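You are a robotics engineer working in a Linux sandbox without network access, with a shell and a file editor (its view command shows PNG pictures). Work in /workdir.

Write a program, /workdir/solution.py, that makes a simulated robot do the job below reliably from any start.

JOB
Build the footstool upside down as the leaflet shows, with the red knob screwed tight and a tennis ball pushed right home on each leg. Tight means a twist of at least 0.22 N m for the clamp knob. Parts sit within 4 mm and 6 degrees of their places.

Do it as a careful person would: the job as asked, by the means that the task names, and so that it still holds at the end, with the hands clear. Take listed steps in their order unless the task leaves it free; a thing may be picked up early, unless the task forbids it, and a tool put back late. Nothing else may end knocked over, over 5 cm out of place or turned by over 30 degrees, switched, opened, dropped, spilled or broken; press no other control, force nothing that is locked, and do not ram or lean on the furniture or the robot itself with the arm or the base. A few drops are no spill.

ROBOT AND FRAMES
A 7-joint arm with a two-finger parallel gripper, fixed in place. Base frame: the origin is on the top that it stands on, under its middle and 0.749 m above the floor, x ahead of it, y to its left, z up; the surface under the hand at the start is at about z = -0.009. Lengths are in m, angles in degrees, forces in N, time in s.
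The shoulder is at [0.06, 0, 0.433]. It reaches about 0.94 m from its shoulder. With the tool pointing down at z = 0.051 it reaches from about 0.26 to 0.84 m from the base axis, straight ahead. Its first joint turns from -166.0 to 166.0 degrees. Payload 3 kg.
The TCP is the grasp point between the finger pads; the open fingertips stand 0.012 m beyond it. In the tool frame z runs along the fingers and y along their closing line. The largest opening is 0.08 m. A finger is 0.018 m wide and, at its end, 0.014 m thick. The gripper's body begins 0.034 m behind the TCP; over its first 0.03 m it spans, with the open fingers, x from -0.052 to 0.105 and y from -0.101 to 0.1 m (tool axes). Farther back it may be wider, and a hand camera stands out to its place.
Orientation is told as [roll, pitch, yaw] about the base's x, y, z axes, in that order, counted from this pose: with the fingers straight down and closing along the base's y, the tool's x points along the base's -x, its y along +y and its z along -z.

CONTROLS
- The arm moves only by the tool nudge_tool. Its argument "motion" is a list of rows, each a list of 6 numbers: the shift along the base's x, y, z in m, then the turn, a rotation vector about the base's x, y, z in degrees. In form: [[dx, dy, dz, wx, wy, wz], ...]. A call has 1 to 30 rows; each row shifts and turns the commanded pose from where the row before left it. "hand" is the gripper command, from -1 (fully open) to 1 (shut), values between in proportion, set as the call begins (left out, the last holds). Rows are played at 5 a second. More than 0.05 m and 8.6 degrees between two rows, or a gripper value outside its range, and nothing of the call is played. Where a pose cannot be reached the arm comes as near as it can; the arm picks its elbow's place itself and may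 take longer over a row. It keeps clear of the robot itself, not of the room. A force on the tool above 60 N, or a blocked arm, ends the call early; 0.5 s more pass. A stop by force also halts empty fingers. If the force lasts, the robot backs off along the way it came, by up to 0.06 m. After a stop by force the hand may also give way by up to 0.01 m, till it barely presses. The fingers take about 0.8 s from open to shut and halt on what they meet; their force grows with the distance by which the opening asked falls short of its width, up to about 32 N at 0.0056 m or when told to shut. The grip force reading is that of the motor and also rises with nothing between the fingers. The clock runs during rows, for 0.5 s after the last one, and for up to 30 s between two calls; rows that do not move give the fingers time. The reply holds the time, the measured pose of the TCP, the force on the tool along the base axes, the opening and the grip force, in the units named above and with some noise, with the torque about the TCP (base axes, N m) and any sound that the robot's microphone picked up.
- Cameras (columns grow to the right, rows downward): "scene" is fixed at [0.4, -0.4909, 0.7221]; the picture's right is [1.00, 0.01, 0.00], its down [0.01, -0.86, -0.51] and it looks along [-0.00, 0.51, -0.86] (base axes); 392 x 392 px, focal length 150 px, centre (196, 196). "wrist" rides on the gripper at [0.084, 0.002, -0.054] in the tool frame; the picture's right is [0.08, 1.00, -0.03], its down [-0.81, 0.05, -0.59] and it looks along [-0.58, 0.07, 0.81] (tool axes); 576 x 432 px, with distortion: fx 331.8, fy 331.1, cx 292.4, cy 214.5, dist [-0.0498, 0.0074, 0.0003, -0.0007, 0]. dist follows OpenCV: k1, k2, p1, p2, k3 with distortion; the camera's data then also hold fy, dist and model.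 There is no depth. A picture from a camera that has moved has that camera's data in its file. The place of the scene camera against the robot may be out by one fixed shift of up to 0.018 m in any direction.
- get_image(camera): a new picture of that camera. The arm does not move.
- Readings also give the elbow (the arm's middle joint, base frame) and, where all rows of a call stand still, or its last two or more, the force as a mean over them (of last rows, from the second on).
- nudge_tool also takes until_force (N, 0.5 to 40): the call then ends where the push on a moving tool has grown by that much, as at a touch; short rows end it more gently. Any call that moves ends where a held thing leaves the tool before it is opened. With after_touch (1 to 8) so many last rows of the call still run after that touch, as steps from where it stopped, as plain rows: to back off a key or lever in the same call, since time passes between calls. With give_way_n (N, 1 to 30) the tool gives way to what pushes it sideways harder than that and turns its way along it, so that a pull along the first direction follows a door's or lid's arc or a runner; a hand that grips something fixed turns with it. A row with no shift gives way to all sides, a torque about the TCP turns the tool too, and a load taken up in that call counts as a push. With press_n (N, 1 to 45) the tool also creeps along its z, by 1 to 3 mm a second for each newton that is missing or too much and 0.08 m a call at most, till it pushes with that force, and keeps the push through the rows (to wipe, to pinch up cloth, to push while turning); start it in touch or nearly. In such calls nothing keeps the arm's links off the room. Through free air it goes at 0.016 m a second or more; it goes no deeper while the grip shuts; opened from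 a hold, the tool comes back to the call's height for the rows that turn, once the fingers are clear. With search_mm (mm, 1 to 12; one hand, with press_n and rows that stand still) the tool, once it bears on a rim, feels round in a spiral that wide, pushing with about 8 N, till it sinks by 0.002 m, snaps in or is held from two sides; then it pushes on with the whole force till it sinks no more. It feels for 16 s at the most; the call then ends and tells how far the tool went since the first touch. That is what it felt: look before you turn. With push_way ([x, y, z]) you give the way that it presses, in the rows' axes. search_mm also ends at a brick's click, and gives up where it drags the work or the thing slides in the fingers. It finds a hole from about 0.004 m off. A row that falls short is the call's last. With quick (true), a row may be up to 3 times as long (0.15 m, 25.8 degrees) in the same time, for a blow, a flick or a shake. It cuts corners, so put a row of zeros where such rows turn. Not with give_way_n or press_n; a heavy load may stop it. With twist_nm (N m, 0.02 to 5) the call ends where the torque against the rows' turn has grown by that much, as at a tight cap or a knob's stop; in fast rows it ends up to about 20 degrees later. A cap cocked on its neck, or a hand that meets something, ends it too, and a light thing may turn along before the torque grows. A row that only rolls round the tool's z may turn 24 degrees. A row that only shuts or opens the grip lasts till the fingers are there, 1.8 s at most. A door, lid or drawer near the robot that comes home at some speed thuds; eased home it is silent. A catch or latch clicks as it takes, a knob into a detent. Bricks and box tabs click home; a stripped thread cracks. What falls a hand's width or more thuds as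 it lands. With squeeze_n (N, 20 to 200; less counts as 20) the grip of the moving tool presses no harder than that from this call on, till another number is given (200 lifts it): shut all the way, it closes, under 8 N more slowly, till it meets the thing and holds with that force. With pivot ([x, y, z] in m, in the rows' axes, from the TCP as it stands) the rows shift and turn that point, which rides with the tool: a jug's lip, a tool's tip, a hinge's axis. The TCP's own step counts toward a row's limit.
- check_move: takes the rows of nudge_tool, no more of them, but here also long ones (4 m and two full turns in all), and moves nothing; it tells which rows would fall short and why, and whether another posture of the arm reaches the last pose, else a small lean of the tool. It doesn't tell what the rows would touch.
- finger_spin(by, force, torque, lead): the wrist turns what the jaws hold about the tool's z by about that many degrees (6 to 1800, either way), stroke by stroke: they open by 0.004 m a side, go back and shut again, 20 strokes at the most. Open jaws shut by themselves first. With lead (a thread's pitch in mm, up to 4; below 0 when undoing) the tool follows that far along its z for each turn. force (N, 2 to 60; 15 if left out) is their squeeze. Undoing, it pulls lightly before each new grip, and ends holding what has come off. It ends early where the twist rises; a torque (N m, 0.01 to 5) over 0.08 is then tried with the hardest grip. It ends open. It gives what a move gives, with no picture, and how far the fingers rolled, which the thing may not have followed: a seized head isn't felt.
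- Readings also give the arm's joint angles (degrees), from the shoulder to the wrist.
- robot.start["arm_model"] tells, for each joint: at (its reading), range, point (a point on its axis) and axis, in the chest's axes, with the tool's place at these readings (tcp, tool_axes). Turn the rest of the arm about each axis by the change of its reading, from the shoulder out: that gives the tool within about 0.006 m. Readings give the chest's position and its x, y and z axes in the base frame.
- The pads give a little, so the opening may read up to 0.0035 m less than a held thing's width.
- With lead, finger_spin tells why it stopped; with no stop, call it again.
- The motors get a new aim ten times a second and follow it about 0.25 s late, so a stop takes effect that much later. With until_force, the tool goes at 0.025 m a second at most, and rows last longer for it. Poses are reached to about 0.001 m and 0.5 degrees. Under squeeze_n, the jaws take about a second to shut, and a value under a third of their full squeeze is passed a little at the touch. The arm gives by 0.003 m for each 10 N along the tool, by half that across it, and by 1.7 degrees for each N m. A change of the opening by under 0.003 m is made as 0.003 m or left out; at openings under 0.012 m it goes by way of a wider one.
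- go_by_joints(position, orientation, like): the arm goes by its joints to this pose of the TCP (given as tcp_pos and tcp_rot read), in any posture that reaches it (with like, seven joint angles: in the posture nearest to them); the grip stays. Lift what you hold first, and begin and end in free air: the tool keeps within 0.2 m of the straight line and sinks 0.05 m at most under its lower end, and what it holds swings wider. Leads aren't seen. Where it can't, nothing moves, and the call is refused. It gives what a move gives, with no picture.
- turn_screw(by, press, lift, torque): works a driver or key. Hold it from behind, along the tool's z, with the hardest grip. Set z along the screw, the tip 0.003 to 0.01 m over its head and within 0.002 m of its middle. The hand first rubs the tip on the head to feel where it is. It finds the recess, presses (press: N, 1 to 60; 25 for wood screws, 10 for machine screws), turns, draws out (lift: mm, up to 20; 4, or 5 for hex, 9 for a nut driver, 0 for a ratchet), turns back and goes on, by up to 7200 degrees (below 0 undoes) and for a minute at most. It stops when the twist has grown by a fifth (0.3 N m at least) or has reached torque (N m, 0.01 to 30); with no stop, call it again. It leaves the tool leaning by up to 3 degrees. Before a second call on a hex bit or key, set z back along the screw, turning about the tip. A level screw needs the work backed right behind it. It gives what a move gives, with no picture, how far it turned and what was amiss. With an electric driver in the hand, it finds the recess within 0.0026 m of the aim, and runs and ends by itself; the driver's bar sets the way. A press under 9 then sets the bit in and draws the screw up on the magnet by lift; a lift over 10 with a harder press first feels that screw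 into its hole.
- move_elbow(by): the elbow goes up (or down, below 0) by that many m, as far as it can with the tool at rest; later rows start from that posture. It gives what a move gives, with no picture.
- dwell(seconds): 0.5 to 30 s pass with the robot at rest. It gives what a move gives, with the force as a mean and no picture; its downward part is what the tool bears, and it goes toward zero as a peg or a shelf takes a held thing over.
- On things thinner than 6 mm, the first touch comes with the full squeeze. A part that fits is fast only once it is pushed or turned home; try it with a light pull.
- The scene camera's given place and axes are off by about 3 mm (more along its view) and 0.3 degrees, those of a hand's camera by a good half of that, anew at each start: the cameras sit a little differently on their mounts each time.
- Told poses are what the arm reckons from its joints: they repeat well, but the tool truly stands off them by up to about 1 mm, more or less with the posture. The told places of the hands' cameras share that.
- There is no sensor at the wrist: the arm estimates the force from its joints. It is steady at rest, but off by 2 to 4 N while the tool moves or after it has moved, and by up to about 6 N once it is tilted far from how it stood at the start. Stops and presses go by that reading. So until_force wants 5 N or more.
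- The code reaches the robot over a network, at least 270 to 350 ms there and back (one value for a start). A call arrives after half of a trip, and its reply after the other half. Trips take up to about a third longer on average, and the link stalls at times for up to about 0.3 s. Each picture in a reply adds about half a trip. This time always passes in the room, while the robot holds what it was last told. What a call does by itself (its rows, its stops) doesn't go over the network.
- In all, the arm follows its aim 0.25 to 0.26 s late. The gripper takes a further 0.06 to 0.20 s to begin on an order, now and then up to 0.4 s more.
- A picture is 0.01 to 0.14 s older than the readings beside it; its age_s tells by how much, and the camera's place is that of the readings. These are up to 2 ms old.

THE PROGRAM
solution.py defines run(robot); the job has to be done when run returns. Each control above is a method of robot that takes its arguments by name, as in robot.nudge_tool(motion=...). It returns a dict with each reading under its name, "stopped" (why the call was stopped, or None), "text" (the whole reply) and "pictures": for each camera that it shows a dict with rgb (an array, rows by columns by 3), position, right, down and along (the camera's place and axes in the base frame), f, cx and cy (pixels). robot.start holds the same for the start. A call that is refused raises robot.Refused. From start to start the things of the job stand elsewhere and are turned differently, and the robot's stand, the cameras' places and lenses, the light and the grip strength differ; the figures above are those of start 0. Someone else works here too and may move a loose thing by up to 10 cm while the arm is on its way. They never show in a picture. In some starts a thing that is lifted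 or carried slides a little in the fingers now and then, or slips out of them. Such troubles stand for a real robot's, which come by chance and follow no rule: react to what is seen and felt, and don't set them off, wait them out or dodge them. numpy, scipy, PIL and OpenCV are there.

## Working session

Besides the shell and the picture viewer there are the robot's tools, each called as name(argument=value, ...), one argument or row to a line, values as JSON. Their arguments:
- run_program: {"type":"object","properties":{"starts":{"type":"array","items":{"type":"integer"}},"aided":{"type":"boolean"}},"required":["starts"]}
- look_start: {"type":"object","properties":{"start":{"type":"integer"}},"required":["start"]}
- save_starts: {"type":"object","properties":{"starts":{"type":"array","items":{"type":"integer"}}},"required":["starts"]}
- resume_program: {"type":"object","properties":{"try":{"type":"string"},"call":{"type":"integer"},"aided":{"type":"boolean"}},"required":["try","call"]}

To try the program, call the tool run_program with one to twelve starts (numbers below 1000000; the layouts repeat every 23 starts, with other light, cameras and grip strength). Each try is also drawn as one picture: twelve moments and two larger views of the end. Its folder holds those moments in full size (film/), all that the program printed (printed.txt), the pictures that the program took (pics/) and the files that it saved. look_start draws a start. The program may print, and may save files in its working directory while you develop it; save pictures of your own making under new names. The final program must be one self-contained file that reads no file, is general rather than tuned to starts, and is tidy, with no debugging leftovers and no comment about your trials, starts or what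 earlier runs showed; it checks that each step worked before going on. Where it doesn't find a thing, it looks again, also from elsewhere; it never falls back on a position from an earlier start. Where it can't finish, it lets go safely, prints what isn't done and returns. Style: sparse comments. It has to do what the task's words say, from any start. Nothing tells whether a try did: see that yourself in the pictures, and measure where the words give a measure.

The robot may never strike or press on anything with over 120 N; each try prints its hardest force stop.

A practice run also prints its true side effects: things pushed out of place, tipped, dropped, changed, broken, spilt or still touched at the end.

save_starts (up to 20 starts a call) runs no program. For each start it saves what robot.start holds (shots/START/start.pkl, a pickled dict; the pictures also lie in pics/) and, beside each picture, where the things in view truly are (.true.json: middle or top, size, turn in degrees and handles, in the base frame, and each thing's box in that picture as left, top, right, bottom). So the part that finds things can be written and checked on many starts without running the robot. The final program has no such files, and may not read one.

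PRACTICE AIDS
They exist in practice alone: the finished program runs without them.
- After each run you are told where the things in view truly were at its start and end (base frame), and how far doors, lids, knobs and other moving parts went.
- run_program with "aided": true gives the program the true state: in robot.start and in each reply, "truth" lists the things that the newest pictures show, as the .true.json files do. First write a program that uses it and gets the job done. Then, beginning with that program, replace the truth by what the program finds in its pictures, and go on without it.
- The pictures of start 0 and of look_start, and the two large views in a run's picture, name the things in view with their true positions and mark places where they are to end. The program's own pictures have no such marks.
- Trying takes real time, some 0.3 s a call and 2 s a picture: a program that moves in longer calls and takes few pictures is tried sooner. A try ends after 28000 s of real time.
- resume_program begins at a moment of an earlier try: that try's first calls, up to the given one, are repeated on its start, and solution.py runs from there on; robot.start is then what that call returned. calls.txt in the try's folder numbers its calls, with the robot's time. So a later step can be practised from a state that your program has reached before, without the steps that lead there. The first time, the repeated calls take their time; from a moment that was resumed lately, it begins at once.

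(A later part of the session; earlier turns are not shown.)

```bash
cd /workdir/dev; cat src/4_search.py src/5_arm.py
```

```text
# ---------------------------------------------------------------- finding things

GRID = 0.004


def contrast(kind, views, places, probes):
    """Mean cue step from the inner to the outer probe points round each place, over the views that show them."""
    total, count = np.zeros(len(places)), np.zeros(len(places))
    for view in views:
        shown = ~view.nearest(view.blind, view.pixels(places))
        if not shown.any():
            continue
        here = places[shown, None]
        inner, outer = (view.pixels(here + offsets) for offsets in probes(unit(here - view.eye)))
        valid = ~(view.nearest(view.blind, inner) | view.nearest(view.blind, outer))
        step = view.nearest(view.cues[kind], inner) - view.nearest(view.cues[kind], outer)
        total[shown] += np.mean(np.clip(step, -1, 1) * valid, 1)
        count[shown] += np.mean(valid, 1)
    return total / (count + 0.06 * len(views))


def average(cue, views, points, least=1, screens=()):
    """Mean of cue(view) over the last axis of points and over the views that show them."""
    total = count = 0
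    for view in views:
        uv = view.pixels(points)
        shown = ~view.nearest(view.screened(screens), uv)
        total, count = total + np.sum(view.nearest(cue(view), uv) * shown, -1), count + np.sum(shown, -1)
    return total / np.maximum(count, least)


def flat_probes(inner, outer):
    return lambda sight: (circle(inner, count=8), circle(outer, count=8))


def round_probes(inner, outer):
    def probes(sight):
        side = unit(np.cross(sight, [1.0, 0.0, 0.0]))
        ring = circle(1, count=10)
        ring = ring[:, :1] * side + ring[:, 1:2] * np.cross(sight, side)
        return inner * ring, outer * ring
    return probes


def rod_probes(axis):
    def probes(sight):
        side = unit(np.cross(sight, axis))
        stations = np.linspace(-0.045, 0.07, 6)[:, None] * axis
        beyond = stations[-1] + 0.018 * np.cross(side, sight)
        return (np.vstack([stations, stations, stations[-1], stations[-1]]),
                np.concatenate([stations + 0.017 * side, stations - 0.017 * side, beyond, beyond], 1))
    return probes


PROBES = {'seat': flat_probes(0.02, 0.034), 'brace': flat_probes(0.0135, 0.023), 'leg': rod_probes(UP),
          'knob': round_probes(0.009, 0.024), 'ball': round_probes(0.022, 0.038)}


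def patch(centre, radius, z, step=GRID):
    steps = np.arange(-radius, radius + step / 2, step)
    return block(centre[0] + steps, centre[1] + steps, [z]), len(steps)


def peaks(score, places, spacing, count, least):
    score, found = score.copy(), []
    while len(found) < count and score.max() > least:
        found.append(score.argmax())
        score[apart(places, places[found[-1]]) < spacing] = -1
    return found


def candidates(kind, views, centre, radius, floor, scale):
    """Likely poses of upright things of a kind that stand at about that height, best first."""
    height = {'seat': SOCKET_FLOOR, 'brace': 0.008, 'leg': LEG_LENGTH / 2, 'knob': 0.015, 'ball': BALL_MIDDLE}[kind]
    places, side = patch(centre, radius, floor + height * scale)
    score = contrast(kind, views, places, PROBES[kind])
    yaw = np.zeros(len(places))
    if kind in ('seat', 'brace'):
        yaws = np.arange(0, 90, 3)
        shifts = np.round(-scale * SOCKETS @ turn(2, -yaws) / GRID).astype(int)[..., :2]
        corners = np.array([[np.roll(score.reshape(side, side), s, (0, 1)).ravel() for s in four] for four in shifts])
        squares = (corners.min(1) + corners.mean(1)) / 2
        score, yaw = squares.max(0), yaws[squares.argmax(0)]
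    feet = places if kind == 'ball' else places - UP * height * scale
    return [Thing(kind, feet[i], turn(2, yaw[i]), scale, score[i]) for i in peaks(score, places, 0.024, 14, 0.3)]


def find_leaflet(views, seat, balls):
    """The leaflet faces the balls and the seat; it is known by its colourless paper against the table."""
    edge = np.vstack([block(np.linspace(-0.8, 0.8, 8), [-1], [0]), block([-0.8, 0, 0.8], [1], [0]),
                      block([-1, 1], [-0.7, 0, 0.7], [0]), block([-1, 1], [-0.5], [0.3]), block([-1, 1], [0], [0.6])])
    rims = edge * LEAFLET + np.array([-0.015, 0.02])[:, None, None] * np.trunc(edge)
    face = np.vstack([block(np.linspace(-0.7, 0.7, 5), [1.6 * z - 1], [z]) for z in (0.25, 0.5, 0.75)]) * LEAFLET

    def likeliest(centre, radius, step, yaw):
        rot = turn(2, yaw)
        places = patch(centre, radius, seat.p[2], step)[0]
        to_seat, to_balls = (seat.p - places) @ rot, (balls - places) @ rot
        places = places[(np.abs(to_seat[:, 1] + 0.25) < 0.13) & (apart(to_balls, [0, -0.27, 0]) < 0.13)]
        if not len(places):
            return Thing('leaflet', centre)
        score = contrast('leaflet', views, places, lambda sight: rims @ rot.T)
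        score *= np.minimum(average(lambda view: view.cues['print'], views, places[:, None] + face @ rot.T), 0.7) ** 2
        return Thing('leaflet', places[score.argmax()], rot, support=score.max())

    rough = best(likeliest(balls, 0.4, 0.014, yaw) for yaw in range(0, 360, 6))
    return best(likeliest(rough.p, 0.02, 0.005, heading(rough.rot[:, 0]) + yaw) for yaw in range(-6, 7, 2))


SURE = {'seat': 0.8, 'leg': 0.65, 'brace': 0.7, 'knob': 0.75, 'ball': 0.5}
COLOUR = {'leg': -8.8, 'knob': 1.2, 'ball': 1.4}


def coloured(thing, views, screens):
    """Share of the thing's middle, over two or more views, that has the colour of its kind."""
    if thing.kind not in COLOUR:
        return 1.0
    a, b, radius = RODS[thing.kind][0]
    points = thing.place(np.linspace(a, b, 12) + circle(radius * (0.33 if thing.kind == 'leg' else 0.6), count=12))
    return average(lambda view: view.cues[thing.kind] > COLOUR[thing.kind], views, points, 2 * len(points), screens)


def tumbled(kind, views, centre, radius, table, scale):
    """Likely poses of things of a kind that lie anyhow."""
    places = np.vstack([patch(centre, radius, table + z, 0.005)[0] for z in np.arange(0.01, 0.07, 0.008)])
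    if kind == 'brace':
        rings = places[peaks(contrast(kind, views, places, PROBES[kind]), places, 0.024, 14, 0.25)]
        a, b, c = (rings[i] for i in combinations(*[np.arange(len(rings))] * 3))
        normals = unit(np.cross(b - a, c - b))
        sides = np.array([norm(b - a), norm(c - b), norm(c - a) / np.sqrt(2)]) - scale * norm(SOCKETS[0] - SOCKETS[1])
        squares = np.flatnonzero((np.abs(sides).max(0) < 0.01) & (normals[:, 2] > 0.7))
        rots = np.stack([unit(b - a), np.cross(normals, unit(b - a)), normals], -1)
        return [Thing(kind, (a[i] + c[i]) / 2 - 0.007 * normals[i], rots[i], scale) for i in squares]
    places = places[average(lambda view: view.cues[kind] > COLOUR[kind], views, places[:, None], 2) > 0.6]
    if not len(places):
        return []
    if kind == 'leg':
        axes = np.vstack([circle(np.cos(a), np.sin(a), 30)[:15] for a in (0, 0.22, -0.22)])
        scores = np.array([contrast(kind, views, places, rod_probes(axis)) for axis in axes])
        poses = [(places[i], sign * axes[scores[:, i].argmax()])
                 for i in peaks(scores.max(0), places, 0.012, 24, 0.25) for sign in (1, -1)]
    else:
        poses = [(places[i], axis) for i in peaks(contrast(kind, views, places, PROBES[kind]), places, 0.03, 5, 0.3)
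                 for axis in (sphere(16) if kind == 'knob' else [UP])]
    return [Thing(kind, p - scale * MIDDLE[kind] * axis, swing(UP, axis), scale) for p, axis in poses]


def bore_shown(knob, views):
    """Near 1 if the dark bore shows where the knob's underside faces a camera, near -1 if it does not."""
    votes = []
    for view in views:
        if dot(unit(knob.p - view.eye), knob.axis) > 0.5:
            bore, rim = (view.nearest(view.rgb[..., 0], view.pixels(knob.place(circle(r)))) for r in (0.002, 0.007))
            votes.append(1 if bore.min() < 0.6 * np.median(rim) else -1)
    return sum(votes) / max(len(votes), 1)


def with_hole(ball, views, others):
    """Turns the ball's pose till its seam and its hole lie where the pictures show them."""
    skin, bare, dark, seam = sphere(6000), [], [], []
    for view in views:
        points = ball.p + ball.scale * BALL_RADIUS * skin
        uv = view.pixels(points)
        shown = (dot(skin, unit(view.eye - points)) > 0.4) & ~view.nearest(view.screened(others), uv)
        if shown.sum() > 100:
            colour, ground = (view.nearest(image, uv[shown]) for image in (view.rgb, cv2.medianBlur(view.rgb.astype('u1'), 9)))
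            bare.append(skin[shown][::8])
            dark.append((colour[:, 1] < 0.35 * np.percentile(colour[:, 1], 70))[::8])
            seam.append(skin[shown][np.argsort((ground[:, 2] + 30.0) / (colour[:, 2] + 30))[:shown.sum() // 20]])
    if not seam:
        return ball
    bare, dark, seam = np.vstack(bare), np.concatenate(dark), np.vstack(seam)
    rots = (swing(UP, sphere(500))[:, None] @ turn(2, np.arange(0, 180, 10))).reshape(-1, 3, 3)
    for width in (0.1, 0.05, 0.03):
        x, y, z = np.moveaxis(seam @ rots, -1, 0)
        score = np.exp(-((x * y + 0.067 * z - 0.217 * z ** 3) / width) ** 2).sum(1)
        score += (rots[:, :, 2] @ bare.T < -0.93) @ (4.0 * dark - 2)
        ball = replace(ball, rot=rots[score.argmax()])
        rots = rotation(block(*[np.linspace(-width, width, 7)] * 3)) @ ball.rot
    return ball if ball.tilt > 10 else replace(ball, rot=np.eye(3))


def detect(kind, views, centre, radius, table, scale, known=(), anyhow=False):
    """The things of a kind round that place, other than the known ones, surest first."""
    guesses = [(guess, leeway(height=0.002, yaw=5 * (kind == 'brace')), 0.05)
               for floor in [0.75 * TRAY_FLOOR] + [SEAT_TOP] * anyhow
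               for guess in candidates(kind, views, centre, radius, table + floor, scale)]
    if anyhow:
        freedom = leeway(height=0.01, lean=20 * (kind != 'ball'), yaw=20 * (kind != 'ball'))
        guesses += [(guess, freedom, 0.0) for guess in tumbled(kind, views, centre, radius, table, scale)]
    fits = []
    for guess, freedom, favour in guesses:
        if coloured(guess, views, known) > 0.5:
            cups = [Thing('cup', guess.p)] * (kind == 'leg' and favour > 0)
            thing = fit(guess, views, freedom, [*known, *cups], reach=0.006 if kind == 'knob' else 0.01)
            fits.append((thing.support + favour + (kind == 'knob' and 0.2 * bore_shown(thing, views)), thing))
    found = []
    for _, thing in sorted(fits, key=lambda pair: -pair[0]):
        taken = any(distance(thing.middle) < RODS[kind][0][2] / 2
                    for other in (*known, *found) for distance in solids(other))
        if thing.support > SURE[kind] and coloured(thing, views, known) > 0.6 and not taken:
            found.append(thing)
    return found
# ---------------------------------------------------------------- the arm's postures and ways

SHOULDER = np.array([0.06, 0.0, 0.433])
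UPPER, CRANK, FORE, WRIST, TOOL = 0.316, 0.0825, 0.384, 0.088, 0.207
LIMITS = np.array([[-164, 164], [-99, 99], [-164, 164], [34, 174], [-164, 164], [-33, 179], [-209, 119]], float)
TWISTS = np.array([0, *np.outer([8, 18, 30, 45, 60, 75, 90, 105], [1, -1]).ravel()])
FINGERTIP, PALM, WIDE = 0.012, 0.034, 0.08


def outward(p):
    return unit(at_height(p - SHOULDER, 0))


def forward(q):
    """TCP, tool axes, and the centres of balls that cover the forearm and the elbow."""
    upper = turn(2, q[..., 0]) @ turn(1, q[..., 1]) @ turn(2, q[..., 2])
    fore = upper @ turn(1, q[..., 3])
    hand = fore @ turn(2, q[..., 4]) @ turn(1, q[..., 5])
    elbow = SHOULDER + upper @ [CRANK, 0, UPPER]
    wrist = elbow + fore @ [-CRANK, 0, FORE]
    links = [wrist - d * fore[..., 2] for d in (0, 0.2, 0.26, 0.32)]
    links += [wrist - d * fore[..., 2] + 0.07 * hand[..., 1] for d in (0, 0.07, 0.14)]
    links += [elbow + d * fore[..., 1] for d in (-0.05, 0.05)]
    return wrist + hand @ [-WRIST, 0, TOOL], hand @ turn(2, q[..., 6]), np.stack(links, -2)


def inverse(tcp, tool, twist):
    """Joint angles for a pose, and how far the elbow swings out, with the wrist set `twist` round the tool's axis."""
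    def angle(u, v, axis):
        return np.degrees(np.arctan2(dot(np.cross(u, v), axis), dot(u, v)))

    def lean(own, other, length):
        return np.arccos((own ** 2 + reach ** 2 - other ** 2) / (2 * own * reach)) + np.arctan2(CRANK, length)

    z = tool[..., 2]
    hub = tcp - TOOL * z - SHOULDER
    a, b = np.hypot(UPPER, CRANK), np.hypot(FORE, CRANK)
    twist = np.radians(twist)[..., None]
    pin = unit(np.cross(z, np.cross(np.cross(UP, hub), z)))
    pin = np.cos(twist) * pin + np.sin(twist) * np.cross(z, pin)
    wrist = hub + WRIST * np.cross(pin, z)
    reach, line = np.clip(norm(wrist), 0.1, a + b - 1e-6)[..., None], unit(wrist)
    left = unit(np.cross(UP, line))
    over = np.cross(line, left)
    leans = lean(a, b, UPPER), -lean(b, a, FORE)
    u, v, w = (dot(pin, axis)[..., None] for axis in (over, left, line))
    swivel = np.arctan2(u, v) + np.arcsin(np.clip(w / np.tan(leans[1]) / np.hypot(u, v), -1, 1))
    hinge = np.cos(swivel) * left + np.sin(swivel) * over
    upper, fore = (np.cos(x) * line + np.sin(x) * np.cross(line, hinge) for x in leans)
    first = unit(np.cross(UP, upper) + 1e-9 * hinge)
    first *= np.sign(dot(first, hinge))[..., None]
    return np.stack([angle(np.array([0.0, 1.0, 0.0]), first, UP), angle(UP, upper, first), angle(first, hinge, upper),
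                     angle(upper, fore, hinge) % 360, angle(hinge, pin, fore), angle(fore, z, pin),
                     (angle(pin, tool[..., 1], z) + 225) % 360 - 225], -1), np.degrees(swivel[..., 0])


# Balls (x, y, z, radius) in the tool frame that cover the gripper's body and its camera.
BODY = np.array([(x, y, -0.049, 0.015) for x in (-0.01, 0.01) for y in np.linspace(-0.087, 0.087, 9)]
                + [(0, y, -0.08, 0.032) for y in np.linspace(-0.075, 0.075, 5)]
                + [(0.093, 0, -0.068, 0.03), (0.065, 0, -0.1, 0.025)]
                + [(-0.035, y, -0.085, 0.025) for y in (-0.05, 0, 0.05)]
                + [(0, 0, z, 0.052) for z in (-0.13, -0.18, -0.24)])


def body_clearance(tcp, tools, obstacles):
    centres = tcp[:, None] + BODY[:, :3] @ np.swapaxes(tools, 1, 2)
    return np.min([(distance(centres) - BODY[:, 3]).min(1) for distance in obstacles], 0)


def fingertips(gap):
    return block([-0.009, 0.009], [-gap / 2 - 0.012, gap / 2 + 0.012], [FINGERTIP])


def depth(points, tools):
    """How far below the TCP these points of the tool frame reach."""
    return -(tools[:, 2] @ points.T).min(1)


def hand_shape(gap, *held):
    """Balls that cover the whole hand and what it holds."""
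    finger = ((0.007, 0.003, 0.009), (0.01, -0.012, 0.011), (0.014, -0.027, 0.013))
    balls = [(0, side * (gap / 2 + y), z, r) for side in (-1, 1) for y, z, r in finger]
    for thing in held:
        for a, b, r in RODS[thing.kind]:
            balls += [(*p, r) for p in thing.place(np.linspace(a, b, 1 + int(norm(b - a) / 0.02)))]
    return np.vstack([BODY, balls])


def rod(a, b, radius):
    def distance(p):
        along = np.clip((p - a) @ (b - a) / max(dot(b - a, b - a), 1e-9), 0, 1)
        return norm(p - a - along[..., None] * (b - a)) - radius
    return distance


def box(centre, half, rot=np.eye(3)):
    def distance(p):
        d = np.abs((p - centre) @ rot) - half
        return norm(np.maximum(d, 0)) + np.minimum(d.max(-1), 0)
    return distance


def ground(z):
    return lambda p: p[..., 2] - z


def drum(top, radius):
    return lambda p: np.maximum(apart(p, top) - radius, p[..., 2] - top[2])


def solids(thing):
    """Distance functions of a thing as an obstacle."""
    if thing.kind == 'leaflet':
        return [box(thing.place([0, -0.019, 0.128]), [0.215, 0.01, 0.155], thing.rot @ turn(0, -30)),
                box(thing.place([0, 0.04, 0.08]), [0.18, 0.055, 0.08], thing.rot)]
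    if thing.kind in HOLDERS:
        return [drum(thing.p + UP * HOLDERS[thing.kind][0], HOLDERS[thing.kind][1])]
    rods = [rod(thing.place(a), thing.place(b), r) for a, b, r in RODS[thing.kind]]
    return rods + [drum(thing.middle, SEAT_RADIUS * thing.scale)] * (thing.kind == 'seat')


STAND = [drum(at_height(SHOULDER, 0.5), 0.1), drum(np.array([-0.165, 0.175, 2.0]), 0.04),
         box([-0.025, 0.04, 0.05], [0.178, 0.178, 0.05])]


def clearance(q, shape, obstacles):
    tcp, tool, links = forward(q)
    centres = np.concatenate([tcp[..., None, :] + shape[:, :3] @ np.swapaxes(tool, -1, -2), links], -2)
    radii = np.append(shape[:, 3], np.full(links.shape[-2], 0.06))
    return np.min([(distance(centres) - radii).min(-1) for distance in obstacles], 0)


def postures(ways, tools, shape, obstacles, now, room=0.0):
    """For each way (TCP places under one attitude) the cost of its best posture, and that posture at its first place."""
    tcp = ways[:, None] + np.zeros((len(TWISTS), 1, 1))
    tool = np.broadcast_to(tools[:, None, None], tcp.shape + (3,))
    q, swivel = inverse(tcp, tool, TWISTS[:, None])
    swivel = np.abs(swivel).max(2)
    reached, axes, _ = forward(q)
    slack = np.minimum(q - LIMITS[:, 0], LIMITS[:, 1] - q).min((2, 3))
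    ok = (norm(reached - tcp).max(2) < 5e-4) & (np.abs(axes - tool).max((2, 3, 4)) < 4e-3) & (slack > 1.5)
    ok &= np.abs(np.diff(q, axis=2)).max((2, 3), initial=0) < 45
    ok &= swivel < 50
    clear = np.full(ok.shape, -1.0)
    clear[ok] = clearance(q[ok], shape, obstacles).min(-1) - room
    cost = swivel / 10 + np.abs(TWISTS) / 100 + np.maximum(12 - slack, 0) / 2 + np.maximum(0.02 - clear, 0) * 600
    cost += np.abs(q[:, :, 0] - now).max(-1) / 100
    cost[clear < -0.002] = np.inf
    return cost.min(1), q[np.arange(len(q)), cost.argmin(1), 0]


def route(start, goal, shape, obstacles):
    """Postures to pass through: the direct way if it is clear, else the lowest detour that is; None if none is."""
    def crowding(a, b):
        share = np.linspace(0, 1, 40)
        clear = clearance(a + share[:, None] * (b - a), shape, obstacles)
        wanted = np.minimum(0.029, np.minimum(clear[0] + 0.1 * share, clear[-1] + 0.1 * (1 - share))) - 0.004
        return np.inf if clear.min() < min(clear[0], clear[-1], 0.008) - 0.004 else 2000 * np.max(wanted - clear, initial=0)

    def ascents(q):
        tcp, tool, _ = forward(q)
        lifted = tcp + np.outer([0.025, 0.05, 0.08, 0.12, 0.17, 0.23], UP)
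        cost, vias = postures(lifted[:, None], np.tile(tool, (6, 1, 1)), shape, obstacles, q)
        ways = [[q]] + [[q, via] for via in vias[np.isfinite(cost)]]
        high = np.array([heading(tcp - SHOULDER), -5, 0, 115, 0, 70, q[6]])
        ways += [ways[-1] + [via] for via in (ways[-1][-1] - 12 * np.eye(7)[1], (ways[-1][-1] + high) / 2, high)]
        heights = [forward(np.array(way))[0][:, 2].max() for way in ways]
        return [(0.3 * len(way) + 30 * z * z + sum(map(crowding, way, way[1:])) / 4, way) for way, z in zip(ways, heights)]

    least, stops = np.inf, None
    for (up, first), (down, last) in sorted(product(ascents(start), ascents(goal)), key=lambda pair: pair[0][0] + pair[1][0]):
        cost = up + down + (up + down < least and crowding(first[-1], last[-1]))
        if cost < least:
            least, stops = cost, first + last[::-1]
    return stops and [q for a, b in zip(stops, stops[1:]) for q in stretches(a, b)]


def stretches(a, b):
    """Splits a move by joints into parts that each keep near the straight line, so that the arm takes no other way."""
    path = forward(np.linspace(a, b, 9))[0]
    if norm(path - np.linspace(path[0], path[-1], 9)).max() < 0.045:
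        return [b]
    return stretches(a, (a + b) / 2) + stretches((a + b) / 2, b)


# ---------------------------------------------------------------- the robot

class Setback(Exception):
    """A step did not work; it may be tried again."""


class Arm:
    def __init__(self, robot):
        self.robot = robot
        self.mount = np.zeros(6)
        self.snapped = False
        self.read(robot.start)
        self.aim = self.tcp, self.tool  # the commanded pose, from which rows count
        first = self.view()
        self.camera = (first.eye - self.tcp) @ self.tool
        self.sight = unit(first.told_axes @ [0, -0.1, 1]) @ self.tool

    def read(self, reply):
        self.reply = reply
        self.tcp = np.array(reply['tcp_pos'], float)
        self.tool = Rotation.from_euler('xyz', reply['tcp_rot'], degrees=True).as_matrix() @ DOWN
        self.q = np.array(reply['joint angles'], float)
        self.gap = reply['finger_gap']
        self.load, self.twist = reply['wrist_force'][2], reply['wrist_torque'][2]
        self.snapped |= 'snap' in reply.get('text', '')

    def call(self, control, aim, **arguments):
        """Returns why the call was stopped, if it was."""
        try:
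            self.read(getattr(self.robot, control)(**arguments))
        except self.robot.Refused as refusal:
            raise Setback(f'{control} was refused: {refusal}') from refusal
        arrived = norm(self.tcp - aim[0]) < 0.0016 and np.abs(self.tool - aim[1]).max() < 0.012
        self.aim = aim if arrived and not self.reply['stopped'] else (self.tcp, self.tool)
        return self.reply['stopped']

    def view(self):
        picture = self.robot.get_image(camera='wrist')['pictures']['wrist']
        return View(picture, self.tcp, self.tool, self.gap, self.mount)

    def move(self, tcp, tool=None, step=0.02, turn_step=6.0, **options):
        tool = self.aim[1] if tool is None else tool
        way = np.append(tcp - self.aim[0], turned(self.aim[1], tool))
        rows = int(np.clip(np.ceil(max(norm(way[:3]) / step, norm(way[3:]) / turn_step)), 1, 30))
        return self.call('nudge_tool', (tcp, tool), motion=[(way / rows).tolist()] * rows, **options)

    def rise(self, height, **options):
        return self.move(self.aim[0] + height * UP, **options)

    def settle(self, tcp, tool):
        for _ in range(2):
            if norm(tcp - self.aim[0]) > 0.0003 or np.abs(tool - self.aim[1]).max() > 0.002:
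                self.move(tcp, tool)

    def hold_still(self, rows, **options):
        return self.call('nudge_tool', self.aim, motion=[[0.0] * 6] * rows, **options)

    def open(self, gap):
        for _ in range(4):
            if abs(gap - self.gap) < 0.002 or not self.hold_still(1, hand=float(1 - 2 * gap / WIDE), squeeze_n=200):
                return

    def shut(self, squeeze):
        return self.hold_still(1, hand=1.0, squeeze_n=squeeze)

    def press(self, force, rows=8):
        return self.hold_still(rows, press_n=force, push_way=[0, 0, -1])

    def go(self, q):
        tcp, tool, _ = forward(q)
        orientation = Rotation.from_matrix(tool @ DOWN).as_euler('xyz', degrees=True)
        return self.call('go_by_joints', (tcp, tool), position=tcp.tolist(), orientation=orientation.tolist(), like=q.tolist())

    def glide(self, q):
        """The same way as `go`, but slowly."""
        tcp, tool, _ = forward(np.linspace(self.q, q, 21))
        rows = 20 * max(norm(np.diff(tcp, axis=0)).max() / 0.018, norm(turned(tool[:-1], tool[1:])).max() / 6)
        for part in np.array_split(np.linspace(self.q, q, int(rows) + 2)[1:], int(rows) // 20 + 1):
            tcp, tool = (np.concatenate([[now], later]) for now, later in zip(self.aim, forward(part)))
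            motion = np.hstack([np.diff(tcp, axis=0), turned(tool[:-1], tool[1:])])
            stopped = self.call('nudge_tool', (tcp[-1], tool[-1]), motion=motion.tolist())
            if not stopped and np.abs(self.q - part[-1])[3:].max() > 6:
                with suppress(Setback):
                    stopped = self.go(part[-1])
            if stopped:
                return stopped
        return None
```

```bash
cd /workdir/dev; sed -n 1,330p src/6_job.py
```

```text
# ---------------------------------------------------------------- the job

STEPS = [('leg', i) for i in range(4)] + [('brace', 0), ('knob', 0)] + [('ball', i) for i in range(4)]
LEG_TOP = SOCKET_FLOOR + LEG_LENGTH
# Heights on the stool: where a part ends, where it begins to go on, and how far it slides on freely.
HOME = {'leg': SOCKET_FLOOR, 'brace': 0.105, 'knob': 0.12, 'ball': LEG_TOP - 0.024}
ENTRY = {'leg': SOCKET_RIM, 'brace': LEG_TOP, 'knob': ROD_TOP, 'ball': LEG_TOP + BALL_MIDDLE}
REST = dict(HOME, knob=0.127)
SLACK = {'leg': 0.022, 'brace': 0.012, 'knob': 0.0028, 'ball': 0.043}
PROUD = {'leg': 0.004, 'brace': 0.006, 'knob': 0.013, 'ball': 0.05}
HOVER = {'leg': 0.05, 'brace': 0.03, 'knob': 0.03, 'ball': 0.03}
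SQUEEZE = {'leg': 36, 'brace': 36, 'knob': 24, 'ball': 20}
GRIP_HEIGHT = {'leg': 0.128, 'brace': 0.012, 'knob': 0.02, 'ball': 0.0}
GRIP_WIDTH = {'leg': 0.018, 'brace': 0.04, 'knob': 0.031, 'ball': 0.06}
OPENING = {kind: width + 0.02 for kind, width in GRIP_WIDTH.items()}


def between_pads(thing):
    """Shutting fingers centre a part and set it square to their closing line."""
    if thing.kind == 'ball':
        return replace(thing, p=thing.p * [1, 0, 1])
    grip, rot = thing.p - dot(thing.p, thing.axis) * thing.axis, swing(thing.axis, unit(thing.axis * [1, 0, 1]))
    return thing.moved(rot, grip * [1, 0, 1] - rot @ grip)


class Job:
    def __init__(self, robot):
        self.arm = Arm(robot)
        self.seat = self.leaflet = None
        self.loose = []
        self.holders = []
        self.clearings = []  # flat spots from which a part has been taken
        self.misses = []  # place and closing line of grips that came to nothing
        self.placed = []  # steps whose part is on the stool
        self.done = []  # steps whose part is also fast
        self.held = None  # in the tool frame

    # ---- what is where

    @property
    def table(self):
        return self.seat.p[2] if self.seat else 0.0

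    def goal(self, kind, index, height=None):
        spot = SOCKETS[index] * (kind in ('leg', 'ball'))
        return replace(self.seat, kind=kind, p=self.seat.place(spot + UP * (HOME[kind] if height is None else height)))

    def fixtures(self):
        return [t for t in (self.seat, self.leaflet) if t] + [self.goal(*step) for step in self.placed]

    def missing(self, kind):
        return sum(step[0] == kind and step not in self.placed for step in STEPS)

    def obstacles(self, floor=0.0, but=None):
        floor = self.table + floor if self.leaflet else LEAFLET[2] + 0.02
        things = [t for t in self.fixtures() + self.loose + self.holders if t is not but]
        return STAND + [ground(floor)] + [distance for t in things for distance in solids(t)]

    def in_hand(self):
        return self.held.moved(self.arm.tool, self.arm.tcp)

    def shape(self):
        """The hand as it is now, with room for a held leg to slide down."""
        held = [self.held] if self.held else []
        return hand_shape(self.arm.gap, *held, *[replace(t, p=t.p - 0.02 * t.axis) for t in held if t.kind == 'leg'])

    def lose(self, thing, why):
        self.loose.insert(0, Thing(thing.kind, at_height(thing.middle, self.table + BALL_MIDDLE * (thing.kind == 'ball'))))
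        raise Setback(f'the {thing.kind} {why}')

    def check_grip(self):
        if self.held and (self.arm.gap < 0.55 * GRIP_WIDTH[self.held.kind] or 'left the tool' in str(self.arm.reply['stopped'])):
            thing, self.held = self.in_hand(), None
            step = STEPS[len(self.done)]
            if apart(thing.p, self.goal(*step).p) > 0.015:
                self.lose(thing, 'slipped out of the fingers')
            self.placed.append(step)
            raise Setback(f'the {thing.kind} slipped out of the fingers above its place')

    def travel(self, q):
        stops = route(self.arm.q, q, self.shape(), self.obstacles(0.015))
        if not stops:
            raise Setback('there is no clear way')
        for stop in stops:
            stopped = self.arm.glide(stop) if self.held else self.arm.go(stop)
            self.check_grip()
            if stopped:
                raise Setback('the arm met something on its way')

    # ---- looking

    def look(self, point, distance=0.3, earlier=()):
        """A view of the point along a free line of sight, at an angle to the earlier views."""
        yaws, pitches = combinations(np.arange(0, 360, 15), np.arange(-40, 51, 10))
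        tools = attitude(yaws, pitches)
        sights = tools @ self.arm.sight
        places = point - distance * sights - tools @ self.arm.camera
        cost, q = postures(places[:, None], tools, self.shape(), self.obstacles(), self.arm.q, room=0.015)
        cost += np.abs(pitches) / 10 + np.abs(between(sights, -UP) - 30) / 10
        cost += 300 * np.maximum(self.table + 0.2 - places[:, 2], 0)
        for view in earlier:
            cost += np.maximum(36 + 8 * len(earlier) - between(sights, unit(point - view.eye)), 0) / 2
        lines = point - sights[:, None] * np.linspace(0.04, distance, 14)[:, None]
        for obstacle in self.obstacles(-1):
            if obstacle(point) > 0.02:
                cost += 8 * (obstacle(lines).min(1) < 0.02)
        if not np.isfinite(cost.min()):
            raise Setback('there is no place to look from')
        self.travel(q[cost.argmin()])
        return self.arm.view()

    def look_round(self, point, distance=0.3, count=2):
        views = []
        for _ in range(count):
            views.append(self.look(point, distance, views))
        return views

    def sweep(self, offset=0):
        """Pictures of everything within reach, from high above."""
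        views = []
        for azimuth in np.linspace(-100, 100, 6)[::1 if self.arm.q[0] < 0 else -1] - offset:
            for q in ([azimuth, -28, 0, 122, 0, 100, 0], [azimuth * 0.85, -15, 0, 115, 0, 115, 0]):
                self.travel(np.array(q, float))
                views.append(self.arm.view())
        return views

    def take_stock(self, views, centre, radius, kinds=tuple(HOME), anyhow=None):
        """Brings the list of loose parts up to date and returns those that the views show."""
        seen = []
        for kind in filter(self.missing, kinds):
            found = detect(kind, views, centre, radius, self.table, self.seat.scale, self.fixtures(), kind == anyhow)
            found = found[:self.missing(kind)]
            if kind == anyhow == 'ball':
                found = [with_hole(t, views, self.fixtures() + [f for f in found if f is not t]) for t in found]
            unseen = [t for t in self.loose if t.kind == kind and all(apart(t.middle, f.middle) > 0.02 for f in found)]
            unseen.sort(key=lambda t: (t.support == 0, -apart(t.p, centre)))
            self.loose = [t for t in self.loose if t.kind != kind] + (found + unseen)[:self.missing(kind)]
            seen += found
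        return seen

    def calibrate(self, seat, views, height=0.01):
        self.arm.mount[:] = 0
        return fit(seat, views, leeway(height=height, yaw=5, scale=0.03), reach=0.01, calibrate=True)

    def survey(self):
        self.seat = self.leaflet = None
        self.arm.move(at_height(self.arm.tcp, max(self.arm.tcp[2], 0.43)), step=0.04)
        views = []
        for offset in (0, 20):
            views += self.sweep(offset)
            guesses = candidates('seat', views, SHOULDER + [0.2, 0, 0], 0.9, 0.0, 1.0)[:4]
            seat = best(self.calibrate(guess, views) for guess in guesses)
            if seat and seat.support > SURE['seat']:
                self.seat = self.calibrate(seat, views)
                balls = [t.p for t in self.take_stock(views, self.seat.p, 0.55, ('leg', 'ball')) if t.kind == 'ball']
                if balls:
                    break
        else:
            raise Setback('the seat or the balls are nowhere to be seen')
        views += self.look_round(np.median(balls, 0), 0.65)
        self.leaflet = find_leaflet(views, self.seat, np.median(balls, 0))
        self.gauge(views)
        self.holders = [Thing('cup' if t.kind == 'leg' else 'peg', at_height(t.p, self.table + TRAY_FLOOR))
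                        for t in self.take_stock(views, self.seat.p, 0.55) if t.kind in ('leg', 'ball')]

    def above(self, point, rise, yaws=range(0, 360, 15)):
        """Takes the empty hand, as upright as it gets, to a place from where it can sink to the point."""
        yaws, pitches = combinations(yaws, [0, 5, -5, 10, -10, 20, -20, 30, 40])
        tools = self.seat.rot @ attitude(yaws, pitches)
        ways = np.tile([point + rise * UP, point], (len(tools), 1, 1))
        cost, q = postures(ways, tools, self.shape(), self.obstacles(), self.arm.q)
        cost += np.abs(pitches) / 3
        if not np.isfinite(cost.min()):
            raise Setback('the hand cannot get above the work')
        self.travel(q[cost.argmin()])
        self.arm.settle(ways[0, 0], tools[cost.argmin()])

    def gauge(self, views):
        """Measures the seat, and with it the camera's mount, in pictures with the wrist turned."""
        arm = self.arm
        self.above(self.seat.place(UP * (ROD_TOP + 0.03)), 0.04)
        upright, close = arm.q.copy(), []
        for roll in (100, -45, -190):
            q = np.append(upright[:6], roll)
            if clearance(q, hand_shape(WIDE), self.obstacles()) > 0.01:
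                self.travel(q)
                close.append(arm.view())
        self.seat = self.calibrate(self.seat, views + close)

    def track_seat(self, view):
        """Follows the seat in a new picture and tells whether that shows it."""
        screens = self.fixtures() + [self.in_hand()] if self.held else self.fixtures()
        for yaw in (0, -5, -10, -15, 5, -20, -25):
            seat = fit(replace(self.seat, rot=self.seat.rot @ turn(2, yaw)), [view], leeway(0.003, yaw=2), screens)
            if seat.support > 0.7 and len(view.outline(seat, screens)[0]) > 30:
                self.seat = seat
                return True
        return False

    def find_seat(self):
        """Looks for the seat round its last place; its sockets keep their numbers."""
        views = []
        for distance in (0.4, 0.45, 0.55, 0.6):
            views.append(self.look(self.seat.middle, distance, views))
            fits = []
            for guess in [self.seat] + candidates('seat', views, self.seat.p, 0.2, self.table, self.seat.scale)[:3]:
                guess = replace(guess, rot=guess.rot @ turn(2, -90 * np.round(heading(guess.rot[:, 0] @ self.seat.rot) / 90)))
                rot = guess.rot @ self.seat.rot.T
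                built = [self.goal(*step).moved(rot, guess.p - rot @ self.seat.p) for step in self.placed]
                fits.append(fit(guess, views, leeway(yaw=5), built, reach=0.008))
            seat = best(fits)
            if len(views) > 1 and seat.support > 0.55:
                self.seat = seat
                return
        raise Setback('the seat is not to be seen')

    def find(self, kind):
        """A loose part of that kind as it lies now, and the views that show it. One that got lost comes first."""
        parts = [t for t in self.loose if t.kind == kind]
        parts.sort(key=lambda t: (t.support > 0, apart(t.p, SHOULDER) + len(self.missed(t))))
        place = parts[0].middle if parts else self.seat.middle

        def search(views, centre, radius):
            found = self.take_stock(views, centre, radius + 0.09 * (kind == 'brace'), anyhow=kind)
            found = [t for t in found if t.kind == kind and all(apart(t.middle, other.middle) > 0.015 for other in parts[1:])]
            return sorted(found, key=lambda t: apart(t.middle, centre))

        for distance, count, radius in ((0.3, 2, 0.14), (0.45, 3, 0.3), (None, None, 0.75)):
            views = self.look_round(place, distance, count) if distance else self.sweep()
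            for thing in search(views, place, radius)[:2]:
                if count == 2 and thing.tilt < 5 and apart(thing.middle, place) < 0.05:
                    return thing, views
                closer = self.look_round(thing.middle, 0.28, 3) + views[:count or 0]
                for confirmed in search(closer, thing.middle, 0.14):
                    return confirmed, closer
        self.loose = [t for t in self.loose if t not in parts[:1]]
        raise Setback(f'the {kind} is nowhere to be seen')

    def inspect(self, kind, index):
        """How far a part stands above its place on the stool. If it is not there, it counts as loose again."""
        for thorough in (False, True):
            views = self.look_round(self.goal(kind, index).middle, 0.3, 3) if thorough else [self.arm.view()]
            if not any(map(self.track_seat, views)):
                self.find_seat()
            goal = self.goal(kind, index)
            others = [self.seat] + [self.goal(*step) for step in self.placed if step not in ((kind, index), ('brace', 0))]
            freedom = leeway(0.001, 0.004, lean=1.5 * (kind == 'leg'), yaw=kind == 'brace')
            guesses = [replace(goal, p=goal.p + rise * UP) for rise in np.arange(0, PROUD[kind], 0.012)]
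            seen = best(fit(guess, views, freedom, others, 0.008) for guess in (guesses if thorough else guesses[:1]))
            rise = seen.p[2] - goal.p[2]
            sure = seen.support > 0.45 if thorough else seen.support > 0.65 and apart(seen.p, goal.p) < 0.003
            if sure and -0.005 < rise < PROUD[kind]:
                return rise
        self.placed.remove((kind, index))
        return self.lose(goal, 'is not in its place')

    # ---- taking a part

    def missed(self, thing):
        return [line for place, line in self.misses if apart(place, thing.middle) < 0.01]

    def plan_placing(self, held, index):
        """Cost and posture for holding a part above its entry, from where it can sink to its place."""
        kind = held.kind
        goal = self.goal(kind, index, 0.0)
        tools = goal.rot @ turn(2, np.arange(0, 360, 90 if kind == 'brace' else 10)) @ held.rot.T
        heights = np.linspace(ENTRY[kind] + HOVER[kind], REST[kind], 3)
        ways = goal.place(np.outer(heights, UP)) - (tools @ held.p)[:, None]
        cost, q = postures(ways, tools, hand_shape(OPENING[kind]), self.obstacles(), self.arm.q)
        return cost.min(), q[cost.argmin()]

    def grips(self, thing, short):
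        """TCP places and tool axes with which the fingers get round a part."""
        kind, lying = thing.kind, thing.tilt > 15
        frame, yaws, pitches = turn(2, heading(outward(thing.p))), np.arange(0, 360, 15), np.arange(-160, 161, 10)
        heights = [GRIP_HEIGHT[kind]]
        if kind == 'brace':
            frame, yaws, pitches = thing.rot, np.arange(0, 360, 90), np.arange(-12, 13, 3)
        elif lying and kind != 'ball':
            frame = swing(UP, thing.axis) @ turn(2, heading(thing.axis))
            heights = [0.135, 0.115, 0.095] if kind == 'leg' else [0.013]
        heights, yaws, pitches = combinations(heights, yaws, pitches)
        tools = frame @ attitude(yaws, pitches)
        tcp = thing.place(np.outer(heights, UP)) + short * unit(SHOULDER - thing.p) - 0.002 * (kind == 'ball') * tools[:, :, 2]
        lift = np.maximum(thing.hull[:, 2].min() + depth(fingertips(OPENING[kind]), tools) - tcp[:, 2], 0) * (kind != 'brace')
        tcp[:, 2] += lift
        ok = (lift < 0.007) & (between(tools[:, :, 2], -UP) < 66)
        ok &= np.abs(tools[:, :, 1] @ thing.axis) < 0.85
        ok &= body_clearance(tcp, tools, [ground(self.table + 0.008), *solids(thing)]) > 0
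        return tcp[ok], tools[ok]

    def plan_grip(self, thing, index):
        """Posture before the approach, TCP place and tool axes of the best grip."""
        kind = thing.kind
        for short in (0, 0.005, 0.009):
            tcp, tools = self.grips(thing, short)
            back = tools[:, :, 2] * (0.08 if kind == 'ball' else 0.06)
            ways = np.stack([tcp - back, tcp - back / 2, tcp, tcp + 0.06 * UP], 1)
            cost, q = postures(ways, tools, hand_shape(OPENING[kind]), self.obstacles(-0.02, thing), self.arm.q)
            axes = thing.axis @ tools
            cost += between(axes, -UP) * np.where(axes[:, 0] < 0, 0.5, 0.3) * (3 if kind == 'brace' else 1)
            cost += 200 * np.abs(tools[:, 2, 1]) ** 3 + sum(8 * (tools[:, :, 1] @ line) ** 2 for line in self.missed(thing))
            judged = np.zeros(len(cost), bool)
            while np.isfinite(cost).any():
                i = cost.argmin()
                if judged[i]:
                    return q[i], tcp[i], tools[i]
                alike = ~judged & (between(axes, axes[i]) < 2)
                cost[alike] += min(self.plan_placing(thing.moved(tools[i].T, -tcp[i] @ tools[i]), index)[0], 50)
                judged |= alike
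        self.misses.append((thing.middle, UP))
        if apart(thing.p, SHOULDER) > 0.8:
            self.draw_tray(thing)
        raise Setback(f'the {kind} cannot be gripped where it is')

    def drag(self, grip, shift):
        """Slides what it finds at that grip point over the table."""
        arm = self.arm
        self.above(grip, 0.08)
        arm.open(0.055)
        arm.move(grip, step=0.005, until_force=8)
        arm.shut(20)
        caught = arm.gap > 0.008
        if caught:
            arm.move(arm.tcp + shift, step=0.003)
        arm.open(0.055)
        arm.rise(0.08)
        return caught

    def draw_tray(self, thing):
```

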